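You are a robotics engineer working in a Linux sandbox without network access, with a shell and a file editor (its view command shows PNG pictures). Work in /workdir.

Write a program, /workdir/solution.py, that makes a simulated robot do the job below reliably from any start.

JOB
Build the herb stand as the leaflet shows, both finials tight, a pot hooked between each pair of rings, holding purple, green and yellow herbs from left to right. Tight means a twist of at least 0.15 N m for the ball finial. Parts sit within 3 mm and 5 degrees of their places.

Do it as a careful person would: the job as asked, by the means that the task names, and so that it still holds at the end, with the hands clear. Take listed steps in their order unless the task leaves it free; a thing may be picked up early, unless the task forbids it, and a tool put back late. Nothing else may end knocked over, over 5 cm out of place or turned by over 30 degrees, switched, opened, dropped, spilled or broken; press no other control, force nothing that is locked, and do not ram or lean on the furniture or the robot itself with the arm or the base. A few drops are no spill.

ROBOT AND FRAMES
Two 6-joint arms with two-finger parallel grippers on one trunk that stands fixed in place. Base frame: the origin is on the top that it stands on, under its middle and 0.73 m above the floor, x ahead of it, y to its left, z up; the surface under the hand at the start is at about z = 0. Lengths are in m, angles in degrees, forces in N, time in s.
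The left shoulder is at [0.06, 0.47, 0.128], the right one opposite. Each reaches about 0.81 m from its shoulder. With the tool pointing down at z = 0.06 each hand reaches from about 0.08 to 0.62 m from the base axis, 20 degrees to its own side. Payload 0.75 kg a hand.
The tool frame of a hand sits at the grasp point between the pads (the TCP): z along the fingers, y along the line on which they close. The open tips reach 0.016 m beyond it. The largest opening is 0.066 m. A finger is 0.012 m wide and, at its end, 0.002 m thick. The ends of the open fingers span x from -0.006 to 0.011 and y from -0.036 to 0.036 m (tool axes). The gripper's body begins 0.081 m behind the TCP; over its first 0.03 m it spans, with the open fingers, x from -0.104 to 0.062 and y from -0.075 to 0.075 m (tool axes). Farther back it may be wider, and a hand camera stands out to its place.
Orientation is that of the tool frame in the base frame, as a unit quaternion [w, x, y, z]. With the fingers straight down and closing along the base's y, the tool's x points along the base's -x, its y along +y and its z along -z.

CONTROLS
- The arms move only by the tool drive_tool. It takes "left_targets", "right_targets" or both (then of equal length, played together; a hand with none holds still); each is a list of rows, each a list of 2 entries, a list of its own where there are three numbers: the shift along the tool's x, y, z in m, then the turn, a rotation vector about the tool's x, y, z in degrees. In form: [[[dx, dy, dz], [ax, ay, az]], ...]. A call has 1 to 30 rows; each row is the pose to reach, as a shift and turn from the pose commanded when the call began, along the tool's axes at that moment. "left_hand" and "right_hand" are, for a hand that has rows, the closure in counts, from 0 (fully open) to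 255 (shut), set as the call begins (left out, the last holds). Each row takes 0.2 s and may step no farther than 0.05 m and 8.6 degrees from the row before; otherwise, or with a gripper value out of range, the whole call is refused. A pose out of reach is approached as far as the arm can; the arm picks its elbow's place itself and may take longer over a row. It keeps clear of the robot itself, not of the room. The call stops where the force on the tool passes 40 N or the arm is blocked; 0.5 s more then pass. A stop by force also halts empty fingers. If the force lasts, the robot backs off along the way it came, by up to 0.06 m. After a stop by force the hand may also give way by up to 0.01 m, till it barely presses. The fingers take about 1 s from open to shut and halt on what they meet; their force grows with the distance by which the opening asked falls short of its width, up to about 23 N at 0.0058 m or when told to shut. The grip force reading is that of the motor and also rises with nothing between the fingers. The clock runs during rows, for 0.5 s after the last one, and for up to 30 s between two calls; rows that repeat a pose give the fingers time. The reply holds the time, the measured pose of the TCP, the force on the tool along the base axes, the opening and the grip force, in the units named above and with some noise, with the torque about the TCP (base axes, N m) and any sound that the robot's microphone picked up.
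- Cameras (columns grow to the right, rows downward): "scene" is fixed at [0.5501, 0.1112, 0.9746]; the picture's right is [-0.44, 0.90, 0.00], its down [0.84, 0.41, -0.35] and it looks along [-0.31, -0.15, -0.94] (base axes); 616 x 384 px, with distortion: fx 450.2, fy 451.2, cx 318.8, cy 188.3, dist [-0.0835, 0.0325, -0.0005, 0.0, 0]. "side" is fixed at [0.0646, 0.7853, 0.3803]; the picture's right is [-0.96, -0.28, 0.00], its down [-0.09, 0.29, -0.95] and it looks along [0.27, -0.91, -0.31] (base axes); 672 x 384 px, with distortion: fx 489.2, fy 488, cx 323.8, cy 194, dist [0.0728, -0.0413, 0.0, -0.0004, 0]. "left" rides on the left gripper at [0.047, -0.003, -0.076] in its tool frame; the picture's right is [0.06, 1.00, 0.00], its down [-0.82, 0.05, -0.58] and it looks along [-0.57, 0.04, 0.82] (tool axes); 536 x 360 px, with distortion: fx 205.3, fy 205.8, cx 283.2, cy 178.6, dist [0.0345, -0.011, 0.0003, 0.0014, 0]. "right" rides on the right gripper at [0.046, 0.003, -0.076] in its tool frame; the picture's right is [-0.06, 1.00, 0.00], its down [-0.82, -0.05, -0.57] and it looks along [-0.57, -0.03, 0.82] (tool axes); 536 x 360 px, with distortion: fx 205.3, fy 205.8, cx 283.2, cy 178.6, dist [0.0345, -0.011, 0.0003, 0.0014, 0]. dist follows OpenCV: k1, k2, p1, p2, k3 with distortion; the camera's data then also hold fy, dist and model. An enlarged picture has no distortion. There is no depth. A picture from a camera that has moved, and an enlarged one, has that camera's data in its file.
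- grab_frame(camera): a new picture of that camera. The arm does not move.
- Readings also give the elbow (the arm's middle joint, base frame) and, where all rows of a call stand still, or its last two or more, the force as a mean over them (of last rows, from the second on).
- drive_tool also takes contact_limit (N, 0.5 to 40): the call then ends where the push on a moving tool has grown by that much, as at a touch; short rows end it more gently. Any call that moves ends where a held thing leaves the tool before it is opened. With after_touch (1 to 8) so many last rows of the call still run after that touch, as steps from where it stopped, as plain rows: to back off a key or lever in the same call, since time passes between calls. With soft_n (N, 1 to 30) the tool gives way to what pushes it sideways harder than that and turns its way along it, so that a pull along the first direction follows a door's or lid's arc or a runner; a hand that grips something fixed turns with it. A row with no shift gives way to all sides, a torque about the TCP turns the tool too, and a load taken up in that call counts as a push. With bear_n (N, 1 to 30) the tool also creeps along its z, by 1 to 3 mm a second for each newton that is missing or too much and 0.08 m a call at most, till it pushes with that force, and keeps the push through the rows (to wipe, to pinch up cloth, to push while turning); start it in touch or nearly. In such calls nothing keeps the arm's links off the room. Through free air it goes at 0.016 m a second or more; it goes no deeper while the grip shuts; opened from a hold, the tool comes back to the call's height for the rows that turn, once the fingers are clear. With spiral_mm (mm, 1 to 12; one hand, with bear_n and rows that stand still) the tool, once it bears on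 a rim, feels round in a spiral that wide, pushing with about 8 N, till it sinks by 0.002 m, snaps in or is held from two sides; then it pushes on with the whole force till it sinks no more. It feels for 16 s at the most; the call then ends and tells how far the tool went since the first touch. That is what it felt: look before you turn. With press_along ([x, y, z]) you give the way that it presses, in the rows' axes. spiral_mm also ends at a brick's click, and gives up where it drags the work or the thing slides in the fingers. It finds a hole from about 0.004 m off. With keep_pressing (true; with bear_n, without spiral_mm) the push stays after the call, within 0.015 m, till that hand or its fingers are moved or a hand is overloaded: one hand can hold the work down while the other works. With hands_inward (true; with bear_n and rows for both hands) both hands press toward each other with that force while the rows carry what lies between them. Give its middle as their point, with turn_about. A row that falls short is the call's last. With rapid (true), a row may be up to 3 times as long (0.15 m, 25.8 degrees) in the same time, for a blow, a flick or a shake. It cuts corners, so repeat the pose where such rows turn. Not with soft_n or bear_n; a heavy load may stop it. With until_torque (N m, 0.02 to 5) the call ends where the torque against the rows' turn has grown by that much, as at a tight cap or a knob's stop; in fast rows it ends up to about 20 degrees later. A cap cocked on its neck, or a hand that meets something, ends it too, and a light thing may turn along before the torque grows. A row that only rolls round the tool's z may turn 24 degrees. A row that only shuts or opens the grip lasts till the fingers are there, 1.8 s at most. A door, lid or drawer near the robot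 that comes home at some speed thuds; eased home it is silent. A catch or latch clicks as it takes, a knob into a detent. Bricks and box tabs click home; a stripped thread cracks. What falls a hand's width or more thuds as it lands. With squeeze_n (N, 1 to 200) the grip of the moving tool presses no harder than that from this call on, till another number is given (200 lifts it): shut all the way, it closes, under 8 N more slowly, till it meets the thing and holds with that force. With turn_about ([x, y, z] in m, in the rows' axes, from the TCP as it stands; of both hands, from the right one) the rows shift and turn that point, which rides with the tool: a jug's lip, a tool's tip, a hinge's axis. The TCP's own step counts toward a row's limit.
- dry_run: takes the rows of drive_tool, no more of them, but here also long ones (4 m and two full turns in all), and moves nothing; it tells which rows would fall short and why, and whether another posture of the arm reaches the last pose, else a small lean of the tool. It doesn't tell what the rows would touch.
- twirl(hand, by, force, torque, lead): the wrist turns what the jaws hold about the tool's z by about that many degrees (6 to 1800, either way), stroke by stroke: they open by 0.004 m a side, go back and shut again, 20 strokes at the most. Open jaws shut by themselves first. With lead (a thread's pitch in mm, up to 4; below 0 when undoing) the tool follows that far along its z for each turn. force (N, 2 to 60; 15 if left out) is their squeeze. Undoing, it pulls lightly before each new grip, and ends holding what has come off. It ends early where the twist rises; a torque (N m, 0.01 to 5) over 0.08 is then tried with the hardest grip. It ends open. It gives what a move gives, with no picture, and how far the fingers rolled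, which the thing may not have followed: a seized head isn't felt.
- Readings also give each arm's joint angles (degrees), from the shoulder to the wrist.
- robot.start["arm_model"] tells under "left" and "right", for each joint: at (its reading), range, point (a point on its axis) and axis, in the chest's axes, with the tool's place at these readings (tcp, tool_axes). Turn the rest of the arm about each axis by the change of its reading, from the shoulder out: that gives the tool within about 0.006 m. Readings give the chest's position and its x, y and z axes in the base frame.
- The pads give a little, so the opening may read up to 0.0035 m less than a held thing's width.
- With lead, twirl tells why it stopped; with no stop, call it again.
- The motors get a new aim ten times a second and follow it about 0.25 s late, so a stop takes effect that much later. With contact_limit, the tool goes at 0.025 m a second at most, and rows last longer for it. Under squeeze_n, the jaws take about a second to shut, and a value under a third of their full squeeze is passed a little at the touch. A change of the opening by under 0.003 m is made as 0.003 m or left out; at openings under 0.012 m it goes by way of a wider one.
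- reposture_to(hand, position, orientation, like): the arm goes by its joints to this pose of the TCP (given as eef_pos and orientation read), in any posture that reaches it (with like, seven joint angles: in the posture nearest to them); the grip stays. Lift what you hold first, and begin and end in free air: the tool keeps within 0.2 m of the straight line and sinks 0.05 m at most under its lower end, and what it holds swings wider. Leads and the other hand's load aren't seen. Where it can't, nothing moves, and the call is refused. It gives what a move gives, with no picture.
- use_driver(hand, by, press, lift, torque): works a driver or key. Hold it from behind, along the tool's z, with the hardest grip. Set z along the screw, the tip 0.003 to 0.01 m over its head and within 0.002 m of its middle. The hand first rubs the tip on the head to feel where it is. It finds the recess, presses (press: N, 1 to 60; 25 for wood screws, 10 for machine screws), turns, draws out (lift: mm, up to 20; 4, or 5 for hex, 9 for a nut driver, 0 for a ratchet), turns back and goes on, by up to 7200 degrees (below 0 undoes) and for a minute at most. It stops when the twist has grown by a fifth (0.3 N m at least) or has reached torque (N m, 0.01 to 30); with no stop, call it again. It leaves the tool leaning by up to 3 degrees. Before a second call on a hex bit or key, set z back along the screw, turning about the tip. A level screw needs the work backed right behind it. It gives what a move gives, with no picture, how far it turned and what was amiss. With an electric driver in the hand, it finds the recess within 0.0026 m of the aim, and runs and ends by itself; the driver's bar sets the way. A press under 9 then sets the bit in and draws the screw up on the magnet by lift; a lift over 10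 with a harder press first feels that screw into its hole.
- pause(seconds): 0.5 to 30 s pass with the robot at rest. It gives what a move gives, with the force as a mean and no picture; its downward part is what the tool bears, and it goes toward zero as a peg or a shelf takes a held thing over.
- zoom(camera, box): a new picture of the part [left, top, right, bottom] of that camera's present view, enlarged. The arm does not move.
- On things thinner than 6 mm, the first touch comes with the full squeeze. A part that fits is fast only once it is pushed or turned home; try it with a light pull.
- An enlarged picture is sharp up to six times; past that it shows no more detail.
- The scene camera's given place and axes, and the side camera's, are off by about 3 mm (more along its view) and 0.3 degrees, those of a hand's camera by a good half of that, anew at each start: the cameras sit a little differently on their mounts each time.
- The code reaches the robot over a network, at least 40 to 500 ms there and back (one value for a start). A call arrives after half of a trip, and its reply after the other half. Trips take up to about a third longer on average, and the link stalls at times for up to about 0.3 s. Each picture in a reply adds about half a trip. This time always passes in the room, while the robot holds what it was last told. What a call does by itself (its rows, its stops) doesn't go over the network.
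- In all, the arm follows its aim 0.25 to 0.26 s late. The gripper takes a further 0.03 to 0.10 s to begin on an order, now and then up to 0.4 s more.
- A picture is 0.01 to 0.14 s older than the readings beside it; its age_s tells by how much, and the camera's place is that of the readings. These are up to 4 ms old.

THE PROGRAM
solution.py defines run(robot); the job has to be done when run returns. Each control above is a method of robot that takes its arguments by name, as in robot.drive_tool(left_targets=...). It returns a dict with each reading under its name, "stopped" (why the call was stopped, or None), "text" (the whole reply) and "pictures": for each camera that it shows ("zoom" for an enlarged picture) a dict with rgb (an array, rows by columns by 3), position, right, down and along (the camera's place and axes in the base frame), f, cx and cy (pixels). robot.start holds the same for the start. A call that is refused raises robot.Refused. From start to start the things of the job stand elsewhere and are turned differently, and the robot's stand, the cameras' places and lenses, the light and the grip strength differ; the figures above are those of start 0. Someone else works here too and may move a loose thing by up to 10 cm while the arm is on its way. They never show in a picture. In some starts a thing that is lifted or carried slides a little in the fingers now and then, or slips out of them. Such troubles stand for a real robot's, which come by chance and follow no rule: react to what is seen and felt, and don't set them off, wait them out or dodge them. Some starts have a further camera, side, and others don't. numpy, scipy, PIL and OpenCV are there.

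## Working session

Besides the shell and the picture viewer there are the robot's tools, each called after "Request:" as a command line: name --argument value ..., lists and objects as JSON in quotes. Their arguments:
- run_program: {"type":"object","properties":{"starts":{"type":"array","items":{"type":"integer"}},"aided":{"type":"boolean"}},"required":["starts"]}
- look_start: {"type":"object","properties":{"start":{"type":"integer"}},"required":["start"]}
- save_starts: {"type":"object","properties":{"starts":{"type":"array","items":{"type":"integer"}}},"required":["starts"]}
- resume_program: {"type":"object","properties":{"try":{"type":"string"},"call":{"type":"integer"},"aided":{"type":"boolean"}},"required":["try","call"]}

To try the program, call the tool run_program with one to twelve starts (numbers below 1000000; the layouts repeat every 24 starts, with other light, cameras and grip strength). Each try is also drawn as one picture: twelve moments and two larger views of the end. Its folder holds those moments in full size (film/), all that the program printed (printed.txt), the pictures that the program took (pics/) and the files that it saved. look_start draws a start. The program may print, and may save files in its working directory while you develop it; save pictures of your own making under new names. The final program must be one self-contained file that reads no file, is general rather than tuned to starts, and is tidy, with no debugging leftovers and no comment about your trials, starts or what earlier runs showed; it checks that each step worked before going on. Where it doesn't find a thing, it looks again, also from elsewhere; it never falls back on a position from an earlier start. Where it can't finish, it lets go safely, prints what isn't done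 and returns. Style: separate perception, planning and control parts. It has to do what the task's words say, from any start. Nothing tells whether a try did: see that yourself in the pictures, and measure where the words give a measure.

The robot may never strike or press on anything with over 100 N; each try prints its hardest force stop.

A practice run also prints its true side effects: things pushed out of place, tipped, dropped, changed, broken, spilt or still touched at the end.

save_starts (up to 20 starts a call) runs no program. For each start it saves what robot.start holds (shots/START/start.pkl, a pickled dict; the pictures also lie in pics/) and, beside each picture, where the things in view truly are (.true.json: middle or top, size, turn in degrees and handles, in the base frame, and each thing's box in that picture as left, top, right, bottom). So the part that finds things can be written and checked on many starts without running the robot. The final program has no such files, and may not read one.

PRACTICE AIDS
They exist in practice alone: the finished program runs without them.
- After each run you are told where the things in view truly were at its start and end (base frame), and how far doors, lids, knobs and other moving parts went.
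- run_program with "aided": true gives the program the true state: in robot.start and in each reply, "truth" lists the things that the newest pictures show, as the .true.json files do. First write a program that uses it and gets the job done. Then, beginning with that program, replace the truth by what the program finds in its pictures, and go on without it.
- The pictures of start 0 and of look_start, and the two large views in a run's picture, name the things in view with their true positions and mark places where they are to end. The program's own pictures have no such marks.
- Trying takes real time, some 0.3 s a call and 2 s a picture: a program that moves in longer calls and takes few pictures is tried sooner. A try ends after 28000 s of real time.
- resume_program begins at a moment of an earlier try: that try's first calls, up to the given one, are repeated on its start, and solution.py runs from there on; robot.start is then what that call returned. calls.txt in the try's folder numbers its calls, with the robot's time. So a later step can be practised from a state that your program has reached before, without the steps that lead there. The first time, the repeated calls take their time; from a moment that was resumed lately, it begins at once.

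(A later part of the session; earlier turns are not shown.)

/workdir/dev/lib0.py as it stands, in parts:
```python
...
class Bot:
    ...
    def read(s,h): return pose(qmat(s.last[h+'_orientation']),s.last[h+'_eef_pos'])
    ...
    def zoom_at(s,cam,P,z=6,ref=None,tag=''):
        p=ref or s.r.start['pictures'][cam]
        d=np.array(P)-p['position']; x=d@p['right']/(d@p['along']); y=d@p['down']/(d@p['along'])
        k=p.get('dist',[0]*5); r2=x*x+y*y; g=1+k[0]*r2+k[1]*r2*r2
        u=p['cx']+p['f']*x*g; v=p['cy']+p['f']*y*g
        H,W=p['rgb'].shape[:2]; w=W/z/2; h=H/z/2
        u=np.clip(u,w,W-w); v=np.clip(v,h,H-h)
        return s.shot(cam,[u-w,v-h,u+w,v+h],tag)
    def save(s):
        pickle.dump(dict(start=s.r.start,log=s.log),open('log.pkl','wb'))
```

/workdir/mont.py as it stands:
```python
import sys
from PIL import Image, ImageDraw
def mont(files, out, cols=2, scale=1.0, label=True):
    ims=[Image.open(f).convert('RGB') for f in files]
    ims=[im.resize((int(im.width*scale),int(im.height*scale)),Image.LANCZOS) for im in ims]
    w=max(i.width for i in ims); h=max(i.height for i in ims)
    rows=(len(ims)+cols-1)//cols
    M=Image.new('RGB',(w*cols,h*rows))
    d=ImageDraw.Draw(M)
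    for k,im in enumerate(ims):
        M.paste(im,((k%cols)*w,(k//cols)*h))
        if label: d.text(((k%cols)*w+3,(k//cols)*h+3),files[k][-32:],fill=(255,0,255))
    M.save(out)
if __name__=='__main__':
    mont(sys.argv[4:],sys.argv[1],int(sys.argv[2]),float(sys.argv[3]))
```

```bash
mkdir -p /workdir/src; cd /workdir; cat > src/a_basics.py <<'E'
"""Builds the herb stand of the leaflet with two arms.

Parts of this file, in order: rigid-body helpers, the shapes of the things, perception,
planning, control, and the steps of the job.
"""
import itertools
import math

import cv2
import numpy as np
from scipy.spatial import ConvexHull
from scipy.spatial.transform import Rotation

# ======================================================================================
# Rigid-body helpers
# ======================================================================================

MM = 0.001
DEG = math.pi / 180
X, Y, Z = np.eye(3)
HANDS = ("left", "right")
SIDE = {"left": 1.0, "right": -1.0}
OTHER = {"left": "right", "right": "left"}
DOWN = np.diag([-1.0, 1.0, -1.0])


def unit(v):
    v = np.asarray(v, float)
    return v / np.maximum(np.linalg.norm(v, axis=-1, keepdims=True), 1e-12)


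def turn(axis, degrees):
    return Rotation.from_rotvec(unit(axis) * degrees * DEG).as_matrix()


def rotvec(rotation):
    return Rotation.from_matrix(rotation).as_rotvec()


def pose(position=(0, 0, 0), rotation=None):
    t = np.eye(4)
    t[:3, 3] = position
    if rotation is not None:
        t[:3, :3] = rotation
    return t


def inverse(t):
    return pose(-t[:3, :3].T @ t[:3, 3], t[:3, :3].T)


def apply(t, points):
    return np.asarray(points, float) @ t[:3, :3].T + t[:3, 3]


def shifted(t, shift):
    return pose(t[:3, 3] + shift, t[:3, :3])


def nudge(t, twist):
    """The pose t after a small shift and turn, both given in its own axes."""
    return t @ pose(twist[:3], Rotation.from_rotvec(twist[3:]).as_matrix())


def twist_to(a, b):
    """The twist for which nudge(a, twist) is b."""
    d = inverse(a) @ b
    return np.concatenate([d[:3, 3], rotvec(d[:3, :3])])


def apart(a, b):
    """Distance in m and angle in degrees between two poses."""
    d = twist_to(a, b)
    return float(np.linalg.norm(d[:3])), float(np.linalg.norm(d[3:]) / DEG)


def angle_between(a, b):
    return math.acos(float(np.clip(unit(a) @ unit(b), -1, 1))) / DEG


def heading(v):
    return math.atan2(v[1], v[0]) / DEG


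def wrap(degrees, period=360.0):
    return (degrees + period / 2) % period - period / 2


def spread(shift_mm, turn_deg):
    """A covariance of a pose from standard deviations along and about its own axes."""
    s = np.concatenate([np.broadcast_to(shift_mm, 3) * MM, np.broadcast_to(turn_deg, 3) * DEG])
    return np.diag(s ** 2)


def pointing_down(yaw=0.0, lean=0.0):
    """Tool axes for fingers that point down, leant toward the camera's side, then yawed."""
    return turn(Z, yaw) @ turn(Y, lean) @ DOWN

E
cat > src/c_fit.py <<'E'
# ======================================================================================
# Perception: pictures, and fitting the outlines of known shapes to them
# ======================================================================================

class Node:
    """A pose to be estimated: a hand, a camera or a thing, perhaps riding on another."""

    def __init__(self, local, cov=None, parent=None, shape=None, name=""):
        self.local, self.cov, self.parent = local.copy(), cov, parent
        self.shape, self.name = shape, name

    @property
    def world(self):
        return self.local if self.parent is None else self.parent.world @ self.local

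    def chain(self):
        return [self] + (self.parent.chain() if self.parent else [])


class View:
    """A picture together with the node of the camera that took it."""

    def __init__(self, picture, camera):
        self.rgb = np.asarray(picture["rgb"], np.float32)
        self.camera = camera
        self.f = np.array([picture["f"], picture.get("fy", picture["f"])], float)
        self.centre = np.array([picture["cx"], picture["cy"]], float) - PIXEL_CENTRE
        self.dist = np.array(picture.get("dist", np.zeros(5)), float)
        self.size = np.array(self.rgb.shape[1::-1], float)
        self.smooth = cv2.GaussianBlur(self.rgb, (0, 0), 0.6)

    def project(self, points):
        """Pixels of points in the world, and their depths."""
        p = apply(inverse(self.camera.world), points)
        depth = p[..., 2]
        xy = np.clip(p[..., :2] / np.maximum(depth, 1e-4)[..., None], -1.9, 1.9)
        x, y = xy[..., 0], xy[..., 1]
        k1, k2, p1, p2, k3 = self.dist
        r2 = np.minimum(x * x + y * y, 3.2)
        gain = 1 + r2 * (k1 + r2 * (k2 + r2 * k3))
        bent = np.stack([x * gain + 2 * p1 * x * y + p2 * (r2 + 2 * x * x),
                         y * gain + p1 * (r2 + 2 * y * y) + 2 * p2 * x * y], -1)
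        return bent * self.f + self.centre, depth

    def inside(self, pixels, margin=0.0):
        return np.all((pixels >= margin) & (pixels <= self.size - 1 - margin), axis=-1)

    def ray(self, pixel):
        """The direction in the world in which a pixel looks."""
        k = np.array([[self.f[0], 0, self.centre[0]], [0, self.f[1], self.centre[1]], [0, 0, 1]])
        xy = cv2.undistortPoints(np.array(pixel, float).reshape(-1, 1, 2), k, self.dist)[:, 0]
        rays = unit(np.c_[xy, np.ones(len(xy))]) @ self.camera.world[:3, :3].T
        return rays.reshape(np.shape(pixel)[:-1] + (3,))

    def sample(self, pixels, image=None):
        grid = np.asarray(pixels, np.float32)
        flat = grid.reshape(-1, 2)
        flat = np.concatenate([flat, np.zeros((-len(flat) % 512, 2), np.float32)]).reshape(-1, 512, 2)
        image = self.smooth if image is None else image
        got = cv2.remap(image, flat, None, cv2.INTER_LINEAR, borderMode=cv2.BORDER_REPLICATE)
        return got.reshape((-1,) + image.shape[2:])[:grid.size // 2].reshape(grid.shape[:-1] + image.shape[2:])


def camera_pose(picture):
    axes = np.column_stack([picture["right"], picture["down"], picture["along"]])
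    u, _, vt = np.linalg.svd(axes)
    return pose(picture["position"], u @ vt)


def cast(origin, rays, bodies):
    """Distance to, and tone of, the first thing that each ray meets."""
    best = np.full(len(rays), np.inf)
    tone = np.full(len(rays), UNKNOWN)
    for body in bodies:
        back = inverse(body.world)
        o, d = apply(back, origin), rays @ back[:3, :3].T
        shape = body.shape
        to = shape.centres - o
        along = d @ to.T
        near = (np.sum(to * to, 1) - along ** 2 < shape.radii ** 2) & (along > -shape.radii)
        for k in np.flatnonzero(near.any(0)):
            which = np.flatnonzero(near[:, k])
            planes = shape.solids[k].planes
            slope = d[which] @ planes[:, :3].T
            slope[np.abs(slope) < 1e-12] = 1e-12
            t = -(planes[:, :3] @ o + planes[:, 3]) / slope
            enter = np.where(slope < 0, t, -np.inf).max(1)
            leave = np.where(slope > 0, t, np.inf).min(1)
            hit = (enter < leave) & (enter > 0) & (enter < best[which])
            best[which[hit]] = enter[hit]
            tone[which[hit]] = shape.solids[k].tone
    return best, tone


class Outline:
    """Points on the outlines that a view should show, with the contrast expected at each."""

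    def __init__(self, view, bodies, watched, spacing=4.0, most=260):
        self.view = view
        eye = view.camera.world[:3, 3]
        found = [self._silhouette(body, eye, spacing, most) for body in watched]
        self.bodies = list(watched)
        self.owner = np.concatenate([np.full(len(f[0]), k) for k, f in enumerate(found)])
        self.points, self.outward, self.tone, self.source = (np.concatenate(a) for a in zip(*found))
        world, outward = self._world()
        reach = np.linalg.norm(world - eye, axis=1)
        step = outward * (reach * 1.5 / view.f[0])[:, None]
        n = len(world)
        rays = unit(np.concatenate([world - 0.25 * step, world + step, world + 2.2 * step]) - eye)
        depth, tone = cast(eye, rays, bodies)
        beyond = tone[n:2 * n]
        keep = (depth[:n] > reach - 0.006) & (tone[:n] == self.tone) & (depth[n:2 * n] > reach - 0.004)
        keep &= (beyond == tone[2 * n:]) & (CONTRAST[self.tone, beyond] > 0)
        self.beyond = beyond
        self._select(keep)

    def _select(self, keep):
        for name in ("owner", "points", "outward", "tone", "beyond", "source"):
            setattr(self, name, getattr(self, name)[keep])

    def _silhouette(self, body, eye, spacing, most):
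        shape, world = body.shape, body.world
        o = apply(inverse(world), eye)
        front = shape.planes[:, :3] @ o + shape.planes[:, 3] > 0
        edges = np.flatnonzero((front[shape.edge_faces[:, 0]] != front[shape.edge_faces[:, 1]]) & shape.edge_shown)
        a, b = shape.edge_ends[edges, 0], shape.edge_ends[edges, 1]
        near = np.maximum(np.minimum(np.linalg.norm(a - o, axis=1), np.linalg.norm(b - o, axis=1)), 0.05)
        near = np.minimum(near, np.maximum(np.linalg.norm((a + b) / 2 - o, axis=1), 0.05))
        count = np.linalg.norm(np.cross(b - a, unit((a + b) / 2 - o)), axis=1) / near * self.view.f[0] / spacing
        total = np.concatenate([[0], np.cumsum(np.minimum(count, 600))])
        marks = np.arange(0.5, total[-1])
        k = np.searchsorted(total, marks) - 1
        share = (marks - total[k]) / (total[k + 1] - total[k])
        points = a[k] + (b - a)[k] * share[:, None]
        pixels, depth = self.view.project(apply(world, points))
        seen = np.flatnonzero((depth > 0.02) & self.view.inside(pixels, 3))
        seen = seen[np.linspace(0, len(seen) - 1, min(len(seen), most * shape.richness)).astype(int)]
        k, share, points = k[seen], share[seen], points[seen]
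        solid = shape.edge_solid[edges[k]]
        outward = unit(np.cross(a[k] - o, b[k] - o))
        outward *= np.sign(np.sum(outward * (points - shape.centres[solid]), 1))[:, None]
        return points, outward, shape.tones[solid], np.c_[edges[k], share]

    def _world(self):
        points, outward = np.zeros_like(self.points), np.zeros_like(self.points)
        for k, body in enumerate(self.bodies):
            mine, world = self.owner == k, body.world
            points[mine] = apply(world, self.points[mine])
            outward[mine] = self.outward[mine] @ world[:3, :3].T
        return points, outward

    def linearise(self, free):
        """Pixels, normals, and how each point moves along its normal with each free node's twist."""
        world, outward = self._world()
        pixels, depth = self.view.project(world)
        eps = 1e-5
        flow = np.stack([(self.view.project(world + eps * axis)[0] - pixels) / eps for axis in np.eye(3)], -1)
        along = np.cross(outward, world - self.view.camera.world[:3, 3])
        tangent = unit(np.einsum("nij,nj->ni", flow, along))
        normal = np.c_[tangent[:, 1], -tangent[:, 0]]
        normal *= np.sign(np.einsum("ni,nij,nj->n", normal, flow, outward))[:, None]
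        gain = np.einsum("ni,nij->nj", normal, flow)
        jacobian = np.zeros((len(world), 6 * len(free)))
        carriers = self.view.camera.chain()
        for k, node in enumerate(free):
            moves = np.array([float(node in b.chain()) for b in self.bodies]) - float(node in carriers)
            t = node.world
            block = np.c_[gain @ t[:3, :3], np.cross(world - t[:3, 3], gain) @ t[:3, :3]]
            jacobian[:, 6 * k:6 * k + 6] = block * moves[self.owner][:, None]
        return pixels, normal, jacobian

    def profiles(self, pixels, normal, reach):
        """Along each normal, in half pixels: the slope of the colour, and how like an outline it is."""
        offsets = np.arange(-2 * reach - 2, 2 * reach + 3) * 0.5
        spots = pixels[:, None] + normal[:, None] * offsets[None, :, None]
        side = np.c_[normal[:, 1], -normal[:, 0]][:, None] * 0.8
        colour = (self.view.sample(spots + side) + self.view.sample(spots - side)) / 2
        way = CONTRAST_WAY[self.tone, self.beyond]
        slope = np.einsum("nkc,nc->nk", colour[:, 3:-1] - colour[:, 1:-3], way)
        logs = np.log(colour + 14)
        jump = np.einsum("nkc,nc->nk", logs[:, 4:] - logs[:, :-4], way)
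        like = np.clip(jump / (0.36 * CONTRAST[self.tone, self.beyond])[:, None], 0, 1.0)
        return slope, like * self.view.inside(spots[:, 2:-2], 1)


class Fit:
    """Adjusts the free nodes until the watched shapes' outlines lie on the edges in the views."""

    def __init__(self, views, bodies, free, watched=None):
        self.views, self.bodies, self.free = views, bodies, free
        self.watched = [b for b in (bodies if watched is None else watched) if b.shape.edge_shown.any()]
        self.start = [n.local.copy() for n in free]
        self.prior = np.zeros((6 * len(free),) * 2)
        for k, node in enumerate(free):
            self.prior[6 * k:6 * k + 6, 6 * k:6 * k + 6] = node.cov + 1e-14 * np.eye(6)
        self.cov = self.prior
        self.matched, self.expected = {}, {}

    def _offset(self):
        return np.concatenate([twist_to(s, n.local) for s, n in zip(self.start, self.free)])

    def _move(self, step):
        for k, node in enumerate(self.free):
            node.local = nudge(node.local, step[6 * k:6 * k + 6])

    def _outlines(self, spacing):
        outlines = [Outline(v, self.bodies, self.watched, spacing) for v in self.views]
        return [o for o in outlines if len(o.points)]

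    def search(self, width=1.0, reach=36, draws=1500):
        """A coarse random search within the prior, for a start that is many pixels off."""
        rng = np.random.default_rng(0)
        jacobians, likes = [], []
        for outline in self._outlines(7.0):
            pixels, normal, jacobian = outline.linearise(self.free)
            jacobians.append(jacobian)
            likes.append(outline.profiles(pixels, normal, reach)[1])
        if not jacobians:
            return self
        jacobian, like = np.concatenate(jacobians).astype(np.float32), np.concatenate(likes).astype(np.float32)
        rows = np.arange(len(like))[None] * like.shape[1]
        offset, precision = self._offset(), np.linalg.inv(self.prior)
        mean, cov = np.zeros(len(offset)), self.prior * width ** 2
        for _ in range(7):
            blur = np.clip(0.3 * math.sqrt(np.median(np.sum(jacobian @ cov * jacobian, 1))), 0.7, 6)
            wide = cv2.dilate(like, np.ones((1, 2 * int(blur) + 1), np.uint8))
            wide = cv2.GaussianBlur(wide, (int(12 * blur) | 1, 1), 2 * blur)
            steps = mean + rng.standard_normal((draws, len(mean))) @ np.linalg.cholesky(cov + 1e-14 * np.eye(len(mean))).T
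            steps[0] = mean
            index = np.clip(2 * (steps.astype(np.float32) @ jacobian.T + reach) + 0.5, 0, like.shape[1] - 1).astype(int)
            total = steps + offset
            score = wide.ravel()[rows + index].sum(1) - 0.7 * np.sum(total @ precision * total, 1)
            elite = steps[np.argsort(-score)[:draws // 30]]
            mean, cov = elite.mean(0), 1.5 * np.cov(elite.T) + 0.02 * cov
        self._move(mean)
        return self

    def refine(self, reaches=(6, 4, 3, 2)):
        precision = np.linalg.inv(self.prior)
        for round_, reach in enumerate(reaches):
            if round_ != len(reaches) - 1 or round_ == 0:
                outlines = self._outlines(4.0)
            if not outlines:
                return self
            parts = [self._measure(o, reach) for o in outlines]
            jacobian, miss, trust = (np.concatenate(a) for a in zip(*parts))
            offset = self._offset()
            step = np.zeros(len(offset))
            for limit in np.geomspace(reach + 1, max(0.45 * reach, 1.2), 5):
                left = miss - jacobian @ step
                weight = trust * np.clip(1 - (left / limit) ** 2, 0, 1) ** 2 / EDGE_NOISE ** 2
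                information = jacobian.T @ (jacobian * weight[:, None]) + precision
                step = np.linalg.solve(information, jacobian.T @ (weight * miss) - precision @ offset)
            self._move(step)
        self.cov = np.linalg.inv(information)
        self.left, self.trust, self.outlines = miss - jacobian @ step, trust, outlines
        good = (trust > 0.25) & (np.abs(self.left) < 1.2)
        owner = np.concatenate([o.owner for o in outlines])
        self.expected = {b: int(np.sum(owner == k)) for k, b in enumerate(self.watched)}
        self.matched = {b: int(np.sum(good[owner == k])) for k, b in enumerate(self.watched)}
        return self

    def _measure(self, outline, reach):
        pixels, normal, jacobian = outline.linearise(self.free)
        slope, like = outline.profiles(pixels, normal, reach + 1)
        offsets = np.arange(-2 * reach - 2, 2 * reach + 3) * 0.5
        peak = np.zeros(slope.shape, bool)
        peak[:, 1:-1] = (slope[:, 1:-1] >= slope[:, :-2]) & (slope[:, 1:-1] > slope[:, 2:])
        merit = peak * like * np.sqrt(np.maximum(slope, 0)) * np.exp(-0.5 * (offsets / (reach + 1)) ** 2)
        k = np.clip(merit.argmax(1), 1, len(offsets) - 2)
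        n = np.arange(len(k))
        before, at, after = slope[n, k - 1], slope[n, k], slope[n, k + 1]
        fine = np.clip(0.5 * (before - after) / np.minimum(before - 2 * at + after, -1e-6), -1, 1)
        return jacobian, offsets[k] + 0.5 * fine, like[n, k] * (merit[n, k] > 0)

    def share(self, bodies=None):
        """The part of the expected outline that was found."""
        bodies = self.watched if bodies is None else bodies
        expected = sum(self.expected.get(b, 0) for b in bodies)
        return sum(self.matched.get(b, 0) for b in bodies) / max(expected, 1)

    def cov_of(self, node):
        k = 6 * self.free.index(node)
        return self.cov[k:k + 6, k:k + 6]

    def undo(self):
        for node, start in zip(self.free, self.start):
            node.local = start.copy()

E
cat > src/b_solids.py <<'E'
# ======================================================================================
# Shapes of the things, as unions of convex solids
# ======================================================================================

BLACK, BROWN, WHITE, PINE, STEEL, BRASS, UNKNOWN = range(7)
COLOURS = np.array([[32, 30, 30], [140, 82, 55], [185, 182, 180], [200, 165, 112],
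                    [135, 133, 135], [175, 125, 45], [170, 165, 160]], float)
_step = np.log(COLOURS[None] + 14) - np.log(COLOURS[:, None] + 14)
CONTRAST, CONTRAST_WAY = np.linalg.norm(_step, axis=2), unit(_step)
CONTRAST[UNKNOWN] = CONTRAST[:, UNKNOWN] = 0
CONTRAST[STEEL, [PINE, BROWN]] = CONTRAST[STEEL, [PINE, BROWN]]
PIXEL_CENTRE = 0.0
EDGE_NOISE = 0.7


class Solid:
    """The convex hull of some points, given in mm."""

    def __init__(self, points, tone, shown=True):
        self.points, self.tone, self.shown = np.asarray(points, float) * MM, tone, shown
        hull = ConvexHull(self.points)
        keys = np.round(hull.equations * [1, 1, 1, 10], 4) + 0.0
        _, first, face = np.unique(keys, axis=0, return_index=True, return_inverse=True)
        self.planes, face = hull.equations[first], face.ravel()
        ends, faces = [], []
        for i, (corners, neighbours) in enumerate(zip(hull.simplices, hull.neighbors)):
            for k, j in enumerate(neighbours):
                if i < j and face[i] != face[j]:
                    ends.append(np.delete(corners, k))
                    faces.append((face[i], face[j]))
        self.ends, self.faces = np.array(ends), np.array(faces)


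class Shape:
    def __init__(self, solids, richness=1):
        self.solids, self.richness = solids, richness
        self.centres = np.array([s.points.mean(0) for s in solids])
        self.radii = np.array([np.linalg.norm(s.points - c, axis=1).max() for s, c in zip(solids, self.centres)])
        self.tones = np.array([s.tone for s in solids])
        self.planes = np.concatenate([s.planes for s in solids])
        first = np.cumsum([0] + [len(s.planes) for s in solids])
        self.edge_faces = np.concatenate([s.faces + n for s, n in zip(solids, first)])
        self.edge_ends = np.concatenate([s.points[s.ends] for s in solids])
        self.edge_solid = np.concatenate([np.full(len(s.ends), k) for k, s in enumerate(solids)])
        self.edge_shown = np.array([s.shown for s in solids])[self.edge_solid]


def box(x, y, half_x, half_y, bottom, top, bevel=0.0):
    """Corner points of a box, with its edges bevelled if so wished."""
    middle, half = np.array([x, y, (bottom + top) / 2]), np.array([half_x, half_y, (top - bottom) / 2])
    signs = np.array(list(itertools.product((-1, 1), repeat=3)))
    if not bevel:
        return middle + signs * half
    return np.concatenate([middle + signs * (half - bevel * (1 - axis)) for axis in np.eye(3)])


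def lathe(profile, axis=2, at=(0, 0, 0), sides=24):
    """Points of a turned shape; the profile lists (radius, place along the axis)."""
    a = np.arange(sides) * 2 * math.pi / sides
    rings = np.concatenate([np.c_[r * np.cos(a), r * np.sin(a), np.full(sides, float(h))] for r, h in profile])
    return np.roll(rings, axis - 2, axis=1) + at

E
cat > dev/geo.py <<'E'
import sys,pickle,json
for f in ('a_basics','b_solids','c_fit'): exec(open(f'/workdir/src/{f}.py').read())
D0=dict(fx=60,fy=175,fz=28,fb=10,fbev=1.5,sx=25,sy=145,sw=12.7,sz=55.5,sbev=.7,pw=22,lx=-40,lw=7.7,ll=50,lz=38,
 hx=80,hy=225,hw=20,hz=33,nx=115,nw=11,nl=35,nz=18,by=44,bw=5,b0=-170,b1=-80,bz=18,Bx=-20,Bw=155,Bl=360,Bz=8,
 postw=7,postz=128,pbev=.7,colw=11,col0=52,col1=56,studr=4,studz=156,
 ew=12,eh=8,ey=145,barw=6,barh=6, rr=11,rh=8,rbar=6,ringr=8.3,ring0=14,ring1=72,ring2=100,
 plw=3,pll=43,plh=36)
def raw(D):
    g=type('G',(),D)
    S={}
    S['foot']=[(box(0,0,g.fx,g.fy,g.fb,g.fz,g.fbev),BROWN),(box(g.lx,0,g.lw,g.ll,g.fz-2,g.lz,g.sbev),BLACK)]
    for s in(1,-1):
        S['foot']+=[(box(g.sx,s*g.sy,g.pw,g.pw,g.fz-1,g.fz+.3),BLACK),(box(g.sx,s*g.sy,g.sw,g.sw,g.fz-2,g.sz,g.sbev),BLACK)]
    S['board']=[(box(g.Bx,0,g.Bw,g.Bl,g.Bz-.3,g.Bz),WHITE),(box(g.nx,0,g.nw,g.nl,7,g.nz),PINE)]
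    for s in(1,-1):
        S['board']+=[(box(g.hx,s*g.hy,g.hw,g.hw,7,g.hz),PINE),(box((g.b0+g.b1)/2,s*g.by,(g.b1-g.b0)/2,g.bw,7,g.bz),PINE)]
    S['post']=[(box(0,0,g.postw,g.postw,0,g.postz,g.pbev),BLACK),(box(0,0,g.colw,g.colw,g.col0,g.col1),BLACK),(lathe([(g.studr,120),(g.studr,g.studz-1),(g.studr-1,g.studz)]),STEEL)]
    S['sq']=[(box(0,0,g.barw,134,-g.barh,g.barh),BLACK)]+[(box(0,s*g.ey,g.ew,g.ew,-g.eh,g.eh),BLACK) for s in(1,-1)]
    S['rnd']=[(lathe([(g.rbar,-136),(g.rbar,136)],1),BLACK)]+[(lathe([(g.rr,-g.rh),(g.rr,g.rh)],2,(0,s*g.ey,0)),BLACK) for s in(1,-1)]+[(lathe([(6,-2),(g.ringr,-.7),(g.ringr,.7),(6,2)],1,(0,s*r,0),16),BRASS) for s in(1,-1) for r in (g.ring0,g.ring1,g.ring2)]
    S['plate']=[(box(0,0,g.plw,g.pll,0,g.plh,.6),BLACK)]
    return S
def shapes(D): return {k:Shape([Solid(p,t) for p,t in v],3 if k in('foot','board') else 1) for k,v in raw(D).items()}
TABLE=Shape([Solid(box(0,0,330,520,-5,0),PINE,False)])
def finger(s,gap=66):
    return Solid([[x,s*y,z] for x,y,z in [(-7,gap/2-1,17),(8,gap/2-1,17),(-7,gap/2+4,17),(8,gap/2+4,17),(-25,gap/2-1,-75),(25,gap/2-1,-75),(-25,gap/2+28,-60),(30,gap/2+28,-60),(18,gap/2+22,-30)]],UNKNOWN,False)
FING=Shape([finger(1),finger(-1)])
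def scene(truth,S):
    T={t['name']:t for t in truth}
    f=np.array(T['herb stand foot']['centre'])*[1,1,0]
    B=[Node(pose(f),shape=S['foot'],name='foot'),Node(pose(f),shape=S['board'],name='board'),Node(pose(f+[-.02,0,0]),shape=TABLE,name='table')]
    B+=[Node(pose(f+[.08,s*.225,.008]),spread([1,1,.01],[.3,.3,1]),shape=S['post'],name='post') for s in(1,-1)]
    B+=[Node(pose(f+[-.096,0,.026]),spread([1,1,.3],[.1,1,.2]),shape=S['sq'],name='sq'),Node(pose(f+[-.154,0,.024],turn(Y,-11)),spread([1,1,.3],[.1,5,.2]),shape=S['rnd'],name='rnd'),Node(pose(f+[.115,0,.008]),spread([.5,.5,.01],[.1,1,.5]),shape=S['plate'],name='plate')]
    for t in truth:
        if any(w in t['name'] for w in('pot','bunch','finial')):
            r=max(t['size'][:2])*500 if not t['tilt'] else 24
            B.append(Node(pose([*t['centre'][:2],0]),shape=Shape([Solid(lathe([(r,8),(r,t['foot_top_z'][1]*1000)],sides=8),UNKNOWN,False)]),name='x'))
    return B
def draw(fit,k=0,scale=1):
    v=fit.views[k]; im=cv2.resize((255*(v.rgb/255)**.7).astype(np.uint8),None,fx=scale,fy=scale,interpolation=cv2.INTER_CUBIC)
    n=0
    for o in getattr(fit,'outlines',[]):
        m=len(o.points)
        if o.view is v:
            px=v.project(o._world()[0])[0]
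            for p,l,t in zip(px,fit.left[n:n+m],fit.trust[n:n+m]):
                c=(0,255,0) if (t>.25 and abs(l)<1.2) else (255,0,0)
                cv2.circle(im,tuple(np.round(((p+.5)*scale-.5)*8).astype(int)),8,c,-1,cv2.LINE_AA,3)
        n+=m
    return im
E
cat > dev/t1.py <<'E'
exec(open('/workdir/dev/geo.py').read())
from PIL import Image
import time
S=shapes(D0)
d=pickle.load(open('runs/006_start24/log.pkl','rb'))
B=scene(d['start']['truth'],S)
k=0
for e in d['log']:
    if e['kind']!='pic' or e['cam']!='left': continue
    rep=e['rep']; q=rep['left_orientation']
    T=pose(rep['left_eef_pos'],Rotation.from_quat([*q[1:],q[0]]).as_matrix())
    hand=Node(T,spread(7,3)); cam=Node(inverse(T)@camera_pose(e['pic']),parent=hand)
    v=View(e['pic'],cam)
    t0=time.time()
    fit=Fit([v],B+[Node(np.eye(4),parent=hand,shape=FING)],[hand]).search().search(.4).refine()
    tw=twist_to(T,hand.local)
    print(k,np.round(tw[:3]*1000,1),np.round(tw[3:]/DEG,2),round(fit.share(),2),np.round(np.sqrt(np.diag(fit.cov))*[1e3,1e3,1e3,57,57,57],2),round(time.time()-t0,2))
    Image.fromarray(draw(fit)).save(f'v/f{k:02d}.png'); k+=1
E
python3 dev/t1.py; python3 mont.py v/m.png 3 1 v/f0[0-8].png
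```

```text
0 [ 0.7  2.1 -3.6] [-2.46  0.99  2.38] 0.9 [0.45 0.27 0.38 0.08 0.12 0.04] 0.09
1 [-1.   3.9 -3.8] [-2.46  0.42  2.4 ] 0.83 [0.6  0.33 0.31 0.08 0.17 0.04] 0.15
2 [ 0.1  3.7 -3.9] [-2.36  0.41  2.76] 0.98 [0.27 0.22 0.41 0.12 0.15 0.07] 0.05
3 [-2.7  4.  -4.6] [-2.27  0.61  2.68] 0.81 [0.18 0.18 0.25 0.07 0.1  0.03] 0.17
4 [-2.8  4.3 -2.4] [-2.56 -0.62  2.67] 0.77 [0.09 0.2  0.12 0.07 0.05 0.02] 0.1
5 [ 9.4  4.7 -2.6] [-0.51  2.53  2.62] 0.87 [0.17 0.13 0.12 0.06 0.04 0.03] 0.1
6 [ 9.3  4.6 -3.1] [-0.2   2.55  2.8 ] 0.88 [0.08 0.12 0.13 0.05 0.03 0.02] 0.1
7 [-1.   4.6 -3.1] [-0.09  2.92  3.01] 0.64 [0.2  0.09 0.13 0.06 0.04 0.03] 0.1
8 [ 9.1  3.2 -3.2] [-0.06  2.53  2.12] 0.9 [0.26 0.31 0.16 0.08 0.05 0.03] 0.08
9 [12.2 -2.2 -0.5] [0.09 2.37 1.88] 0.8 [0.19 0.21 0.26 0.09 0.06 0.03] 0.17
10 [ 9.2  3.5 -3. ] [-0.31  2.48  2.68] 0.77 [0.14 0.13 0.07 0.05 0.03 0.03] 0.18
11 [ 3.7  6.1 -2.8] [-1.9   1.64  2.13] 0.87 [0.3  0.28 0.15 0.06 0.07 0.03] 0.17
12 [-2.3  3.9 -3. ] [-2.54 -0.04  2.13] 0.84 [0.43 0.31 0.19 0.05 0.12 0.04] 0.17
13 [-4.  -1.9 -2.3] [-1.72 -2.03  2.05] 0.91 [0.32 0.25 0.14 0.05 0.08 0.03] 0.13
14 [-2.2 -7.2 -2.8] [-0.06 -2.59  2.33] 0.92 [0.41 0.4  0.18 0.1  0.1  0.07] 0.14
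15 [-1.2  4.1 -5.1] [-2.61  0.34  2.01] 0.94 [0.29 0.24 0.14 0.05 0.07 0.02] 0.21
16 [-3.5  4.6 -1.3] [-2.18 -0.95  2.7 ] 0.8 [0.38 0.41 0.32 0.08 0.1  0.03] 0.16
17 [-2.2  4.6 -2.9] [-2.59 -0.05  2.57] 0.89 [0.32 0.36 0.21 0.08 0.08 0.05] 0.16
18 [-0.1  3.3 -3.6] [-2.45  1.05  2.51] 0.79 [0.74 0.43 0.46 0.12 0.2  0.09] 0.13
19 [ 6.   3.8 -3.5] [-0.37  2.58  2.48] 0.88 [0.29 0.33 0.29 0.08 0.06 0.04] 0.1
20 [10.3 -0.5 -3.5] [1.72 2.03 2.44] 0.87 [0.17 0.36 0.18 0.08 0.05 0.04] 0.18
21 [-0.3  3.8 -2.5] [-2.64  0.22  2.49] 0.75 [0.55 0.32 0.33 0.08 0.14 0.06] 0.08
```

View /workdir/v/m.png

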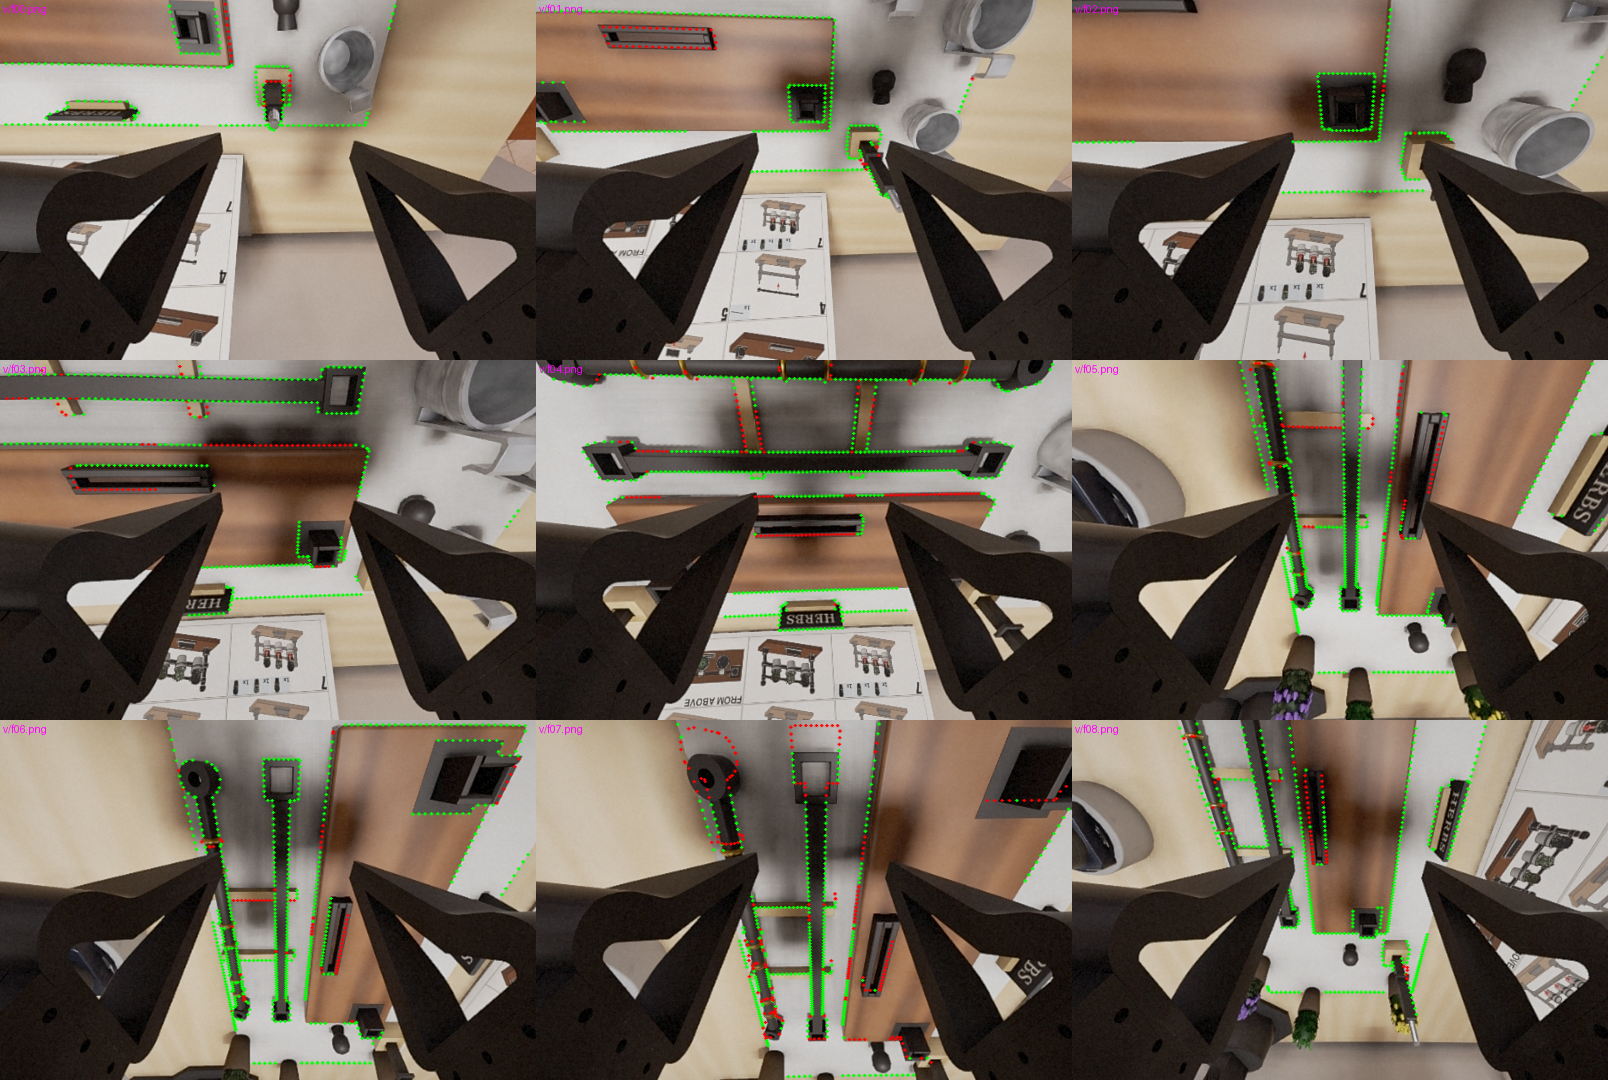

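```bash
cd /workdir; cat > dev/ba.py <<'E'
exec(open('/workdir/dev/geo.py').read())
from PIL import Image
import time
def tool(rep,h):
    q=rep[h+'_orientation']; return pose(rep[h+'_eef_pos'],Rotation.from_quat([*q[1:],q[0]]).as_matrix())
D=dict(D0); D.update(lx=-38,by=45)
if len(sys.argv)>1: D.update(json.load(open('dev/dims.json')))
fixed={'fy','Bz','hy','hx','ey','nx','Bl','studz','plh','Bx'}
extra={'sqx':0,'sqz':0,'rx':0,'rz':0}
names=[k for k in D if k not in fixed]
runs=['006_start24','006_start5','006_start2','005_start24']
data={r:pickle.load(open(f'runs/{r}/log.pkl','rb')) for r in runs}
est={}
for it in range(4):
    S=shapes(D); R0=raw(D)
    dR={}
    for n in names:
        D1=dict(D); D1[n]+=.01; R1=raw(D1)
        dR[n]={k:[(np.array(a[0])-np.array(b[0]))*100 for a,b in zip(R1[k],R0[k])] for k in R0}
    H=np.zeros((len(names),)*2); g=np.zeros(len(names)); sh=[]; bias=[]
    for r in runs:
        d=data[r]; B=scene(d['start']['truth'],S); prevq={}
        groups=[[e] for e in d['log'] if e['kind']=='pic' and e['cam'] in HANDS]+[[e for e in d['log'] if e['kind']=='pic' and e['cam']==c] for c in('scene','side')]
        for G in groups:
            e=G[0]; key=(r,e['n'])
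            if e['cam'] in HANDS:
                T=tool(e['rep'],e['cam']); hand=Node(est.get(key,T),spread(7,3) if key not in est else spread(3,1)); cam=Node(inverse(T)@camera_pose(e['pic']),parent=hand)
                BB=B+[Node(np.eye(4),parent=hand,shape=FING)]; free=hand
                vs=[View(e['pic'],cam)]
            else:
                cam=free=Node(est.get(key,camera_pose(e['pic'])),spread(4,.4)); BB=B; vs=[View(x['pic'],cam) for x in G]
            if key not in est:
                best=None
                for tr in range(4 if e['cam'] in HANDS else 1):
                    l0=free.local.copy()
                    fit=Fit(vs,BB,[free])
                    if tr: free.local=nudge(l0,np.r_[np.random.randn(3)*.006,np.random.randn(3)*.01])
                    fit.search().search(.4).refine()
                    if best is None or fit.share()>best[0]: best=(fit.share(),free.local.copy())
                    free.local=l0
                free.local=best[1]
            fit=Fit(vs,BB,[free]).refine((4,3,3)); est[key]=free.local.copy(); sh.append(fit.share())
            Js=[];ms=[];ws=[]
            for o in fit.outlines:
                px,nrm,J=o.linearise([free]); _,miss,trust=fit._measure(o,3)
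                Jd=np.zeros((len(px),len(names)))
                w,_=o._world()
                for k,b in enumerate(o.bodies):
                    m=np.flatnonzero(o.owner==k)
                    if not len(m): continue
                    ed=o.source[m,0].astype(int); t=o.source[m,1][:,None]
                    off=np.cumsum([0]+[len(s.points) for s in b.shape.solids]); ends=np.concatenate([s.ends+a for s,a in zip(b.shape.solids,off)])[ed]
                    for j,n in enumerate(names):
                        dv=np.concatenate(dR[n][b.name])
                        if not np.abs(dv).max(): continue
                        dp=(dv[ends[:,0]]*(1-t)+dv[ends[:,1]]*t)@b.world[:3,:3].T*1e-5
                        Jd[m,j]=np.sum((o.view.project(w[m]+dp)[0]-px[m])*nrm[m],1)*100
                darker=np.sign(COLOURS[o.beyond].sum(1)-COLOURS[o.tone].sum(1))
                Js.append(np.c_[J,darker,Jd]); ms.append(miss); ws.append(trust*np.clip(1-(miss/(3 if it<2 else 2))**2,0,1)**2)
            J=np.concatenate(Js);m=np.concatenate(ms);w=np.concatenate(ws)
            A=J.T@(J*w[:,None]); bb=J.T@(w*m); A[:6,:6]+=np.linalg.inv(spread(7,3))*.25; A[6,6]+=10
            Ai=np.linalg.inv(A[:7,:7]); H+=A[7:,7:]-A[7:,:7]@Ai@A[:7,7:]; g+=bb[7:]-A[7:,:7]@Ai@bb[:7]; bias.append((Ai@bb[:7])[6])
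    st=np.linalg.solve(H+np.eye(len(names))*3,g); sd=np.sqrt(np.diag(np.linalg.inv(H+np.eye(len(names))*.1)))
    for n,s in zip(names,st): D[n]=round(D[n]+s,2)
    D['fbev']=max(D['fbev'],.3);D['sbev']=max(D['sbev'],.2);D['pbev']=max(D['pbev'],.2)
    print(it,np.mean(sh),np.min(sh),np.abs(st).max(),'bias',np.mean(bias),np.std(bias),flush=True)
print(' '.join(f'{n}={D[n]}({s:.2f})' for n,s in zip(names,sd)))
json.dump(D,open('dev/dims.json','w')); pickle.dump(est,open('dev/est.pkl','wb'))
E
time python3 dev/ba.py;  python3 dev/ba.py 1
```

```text
0 0.8573160065252597 0.5859154929577465 1.556890732275874 bias -0.021382311660729122 0.10204374304557103
1 0.8806499110058268 0.6280701754385964 0.723650359957381 bias -0.03353978695564806 0.08759382383892837
2 0.8869043262581133 0.6334519572953736 0.802741349615281 bias -0.05595838320699121 0.06211958039762722
3 0.888031476262475 0.6308243727598566 0.35618754649410583 bias -0.05578204690090164 0.06187582808217397
fx=60.04(0.01) fz=28.19(0.02) fb=8.29(0.03) fbev=2.48(0.03) sx=25.03(0.01) sy=145.05(0.01) sw=12.55(0.02) sz=56.07(0.04) sbev=0.42(0.06) pw=22.01(0.01) lx=-37.53(0.02) lw=7.08(0.02) ll=49.89(0.03) lz=39.39(0.05) hw=19.9(0.01) hz=32.98(0.04) nw=12.25(0.03) nl=34.83(0.04) nz=19.64(0.07) by=44.09(0.01) bw=5.06(0.02) b0=-169.57(0.06) b1=-80.05(0.03) bz=17.76(0.03) Bw=154.83(0.01) postw=7.0(0.02) postz=128.94(0.06) pbev=0.49(0.06) colw=11.33(0.05) col0=52.25(0.21) col1=55.87(0.22) studr=3.86(0.02) ew=11.91(0.01) eh=7.81(0.03) barw=6.03(0.01) barh=7.21(0.03) rr=10.93(0.02) rh=8.02(0.04) rbar=5.88(0.01) ringr=7.8(0.02) ring0=13.98(0.04) ring1=73.61(0.04) ring2=101.82(0.05) plw=2.96(0.02) pll=42.86(0.03)
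0 0.8884889003127191 0.7610921501706485 0.1506868224375214 bias -0.03121094407301951 0.07625603577171991
1 0.8886075166792764 0.7585034013605442 0.1540795251645333 bias -0.035141957498562415 0.07766036618297441
2 0.888846003374006 0.7627118644067796 0.0915469178631449 bias -0.06203344846258015 0.06032202442935464
3 0.8884781070939675 0.7596899224806202 0.05081803172882969 bias -0.06008123848149834 0.06003195741794108
fx=60.04(0.01) fz=28.2(0.02) fb=8.27(0.03) fbev=2.48(0.03) sx=25.02(0.01) sy=145.05(0.01) sw=12.56(0.02) sz=56.08(0.04) sbev=0.44(0.06) pw=22.01(0.01) lx=-37.53(0.02) lw=7.07(0.02) ll=49.89(0.03) lz=39.44(0.05) hw=19.9(0.01) hz=33.0(0.04) nw=12.34(0.02) nl=34.74(0.04) nz=19.86(0.06) by=44.08(0.01) bw=5.07(0.02) b0=-169.56(0.07) b1=-80.04(0.03) bz=17.76(0.03) Bw=154.82(0.01) postw=7.01(0.02) postz=128.99(0.06) pbev=0.51(0.06) colw=11.39(0.06) col0=52.45(0.24) col1=55.94(0.25) studr=3.86(0.02) ew=11.91(0.01) eh=7.82(0.03) barw=6.04(0.01) barh=7.21(0.03) rr=10.94(0.02) rh=8.03(0.04) rbar=5.88(0.01) ringr=7.78(0.02) ring0=13.95(0.04) ring1=73.92(0.04) ring2=102.05(0.04) plw=2.96(0.02) pll=42.87(0.03)
real	1m12.600s
user	1m58.351s
sys	0m1.929s
```

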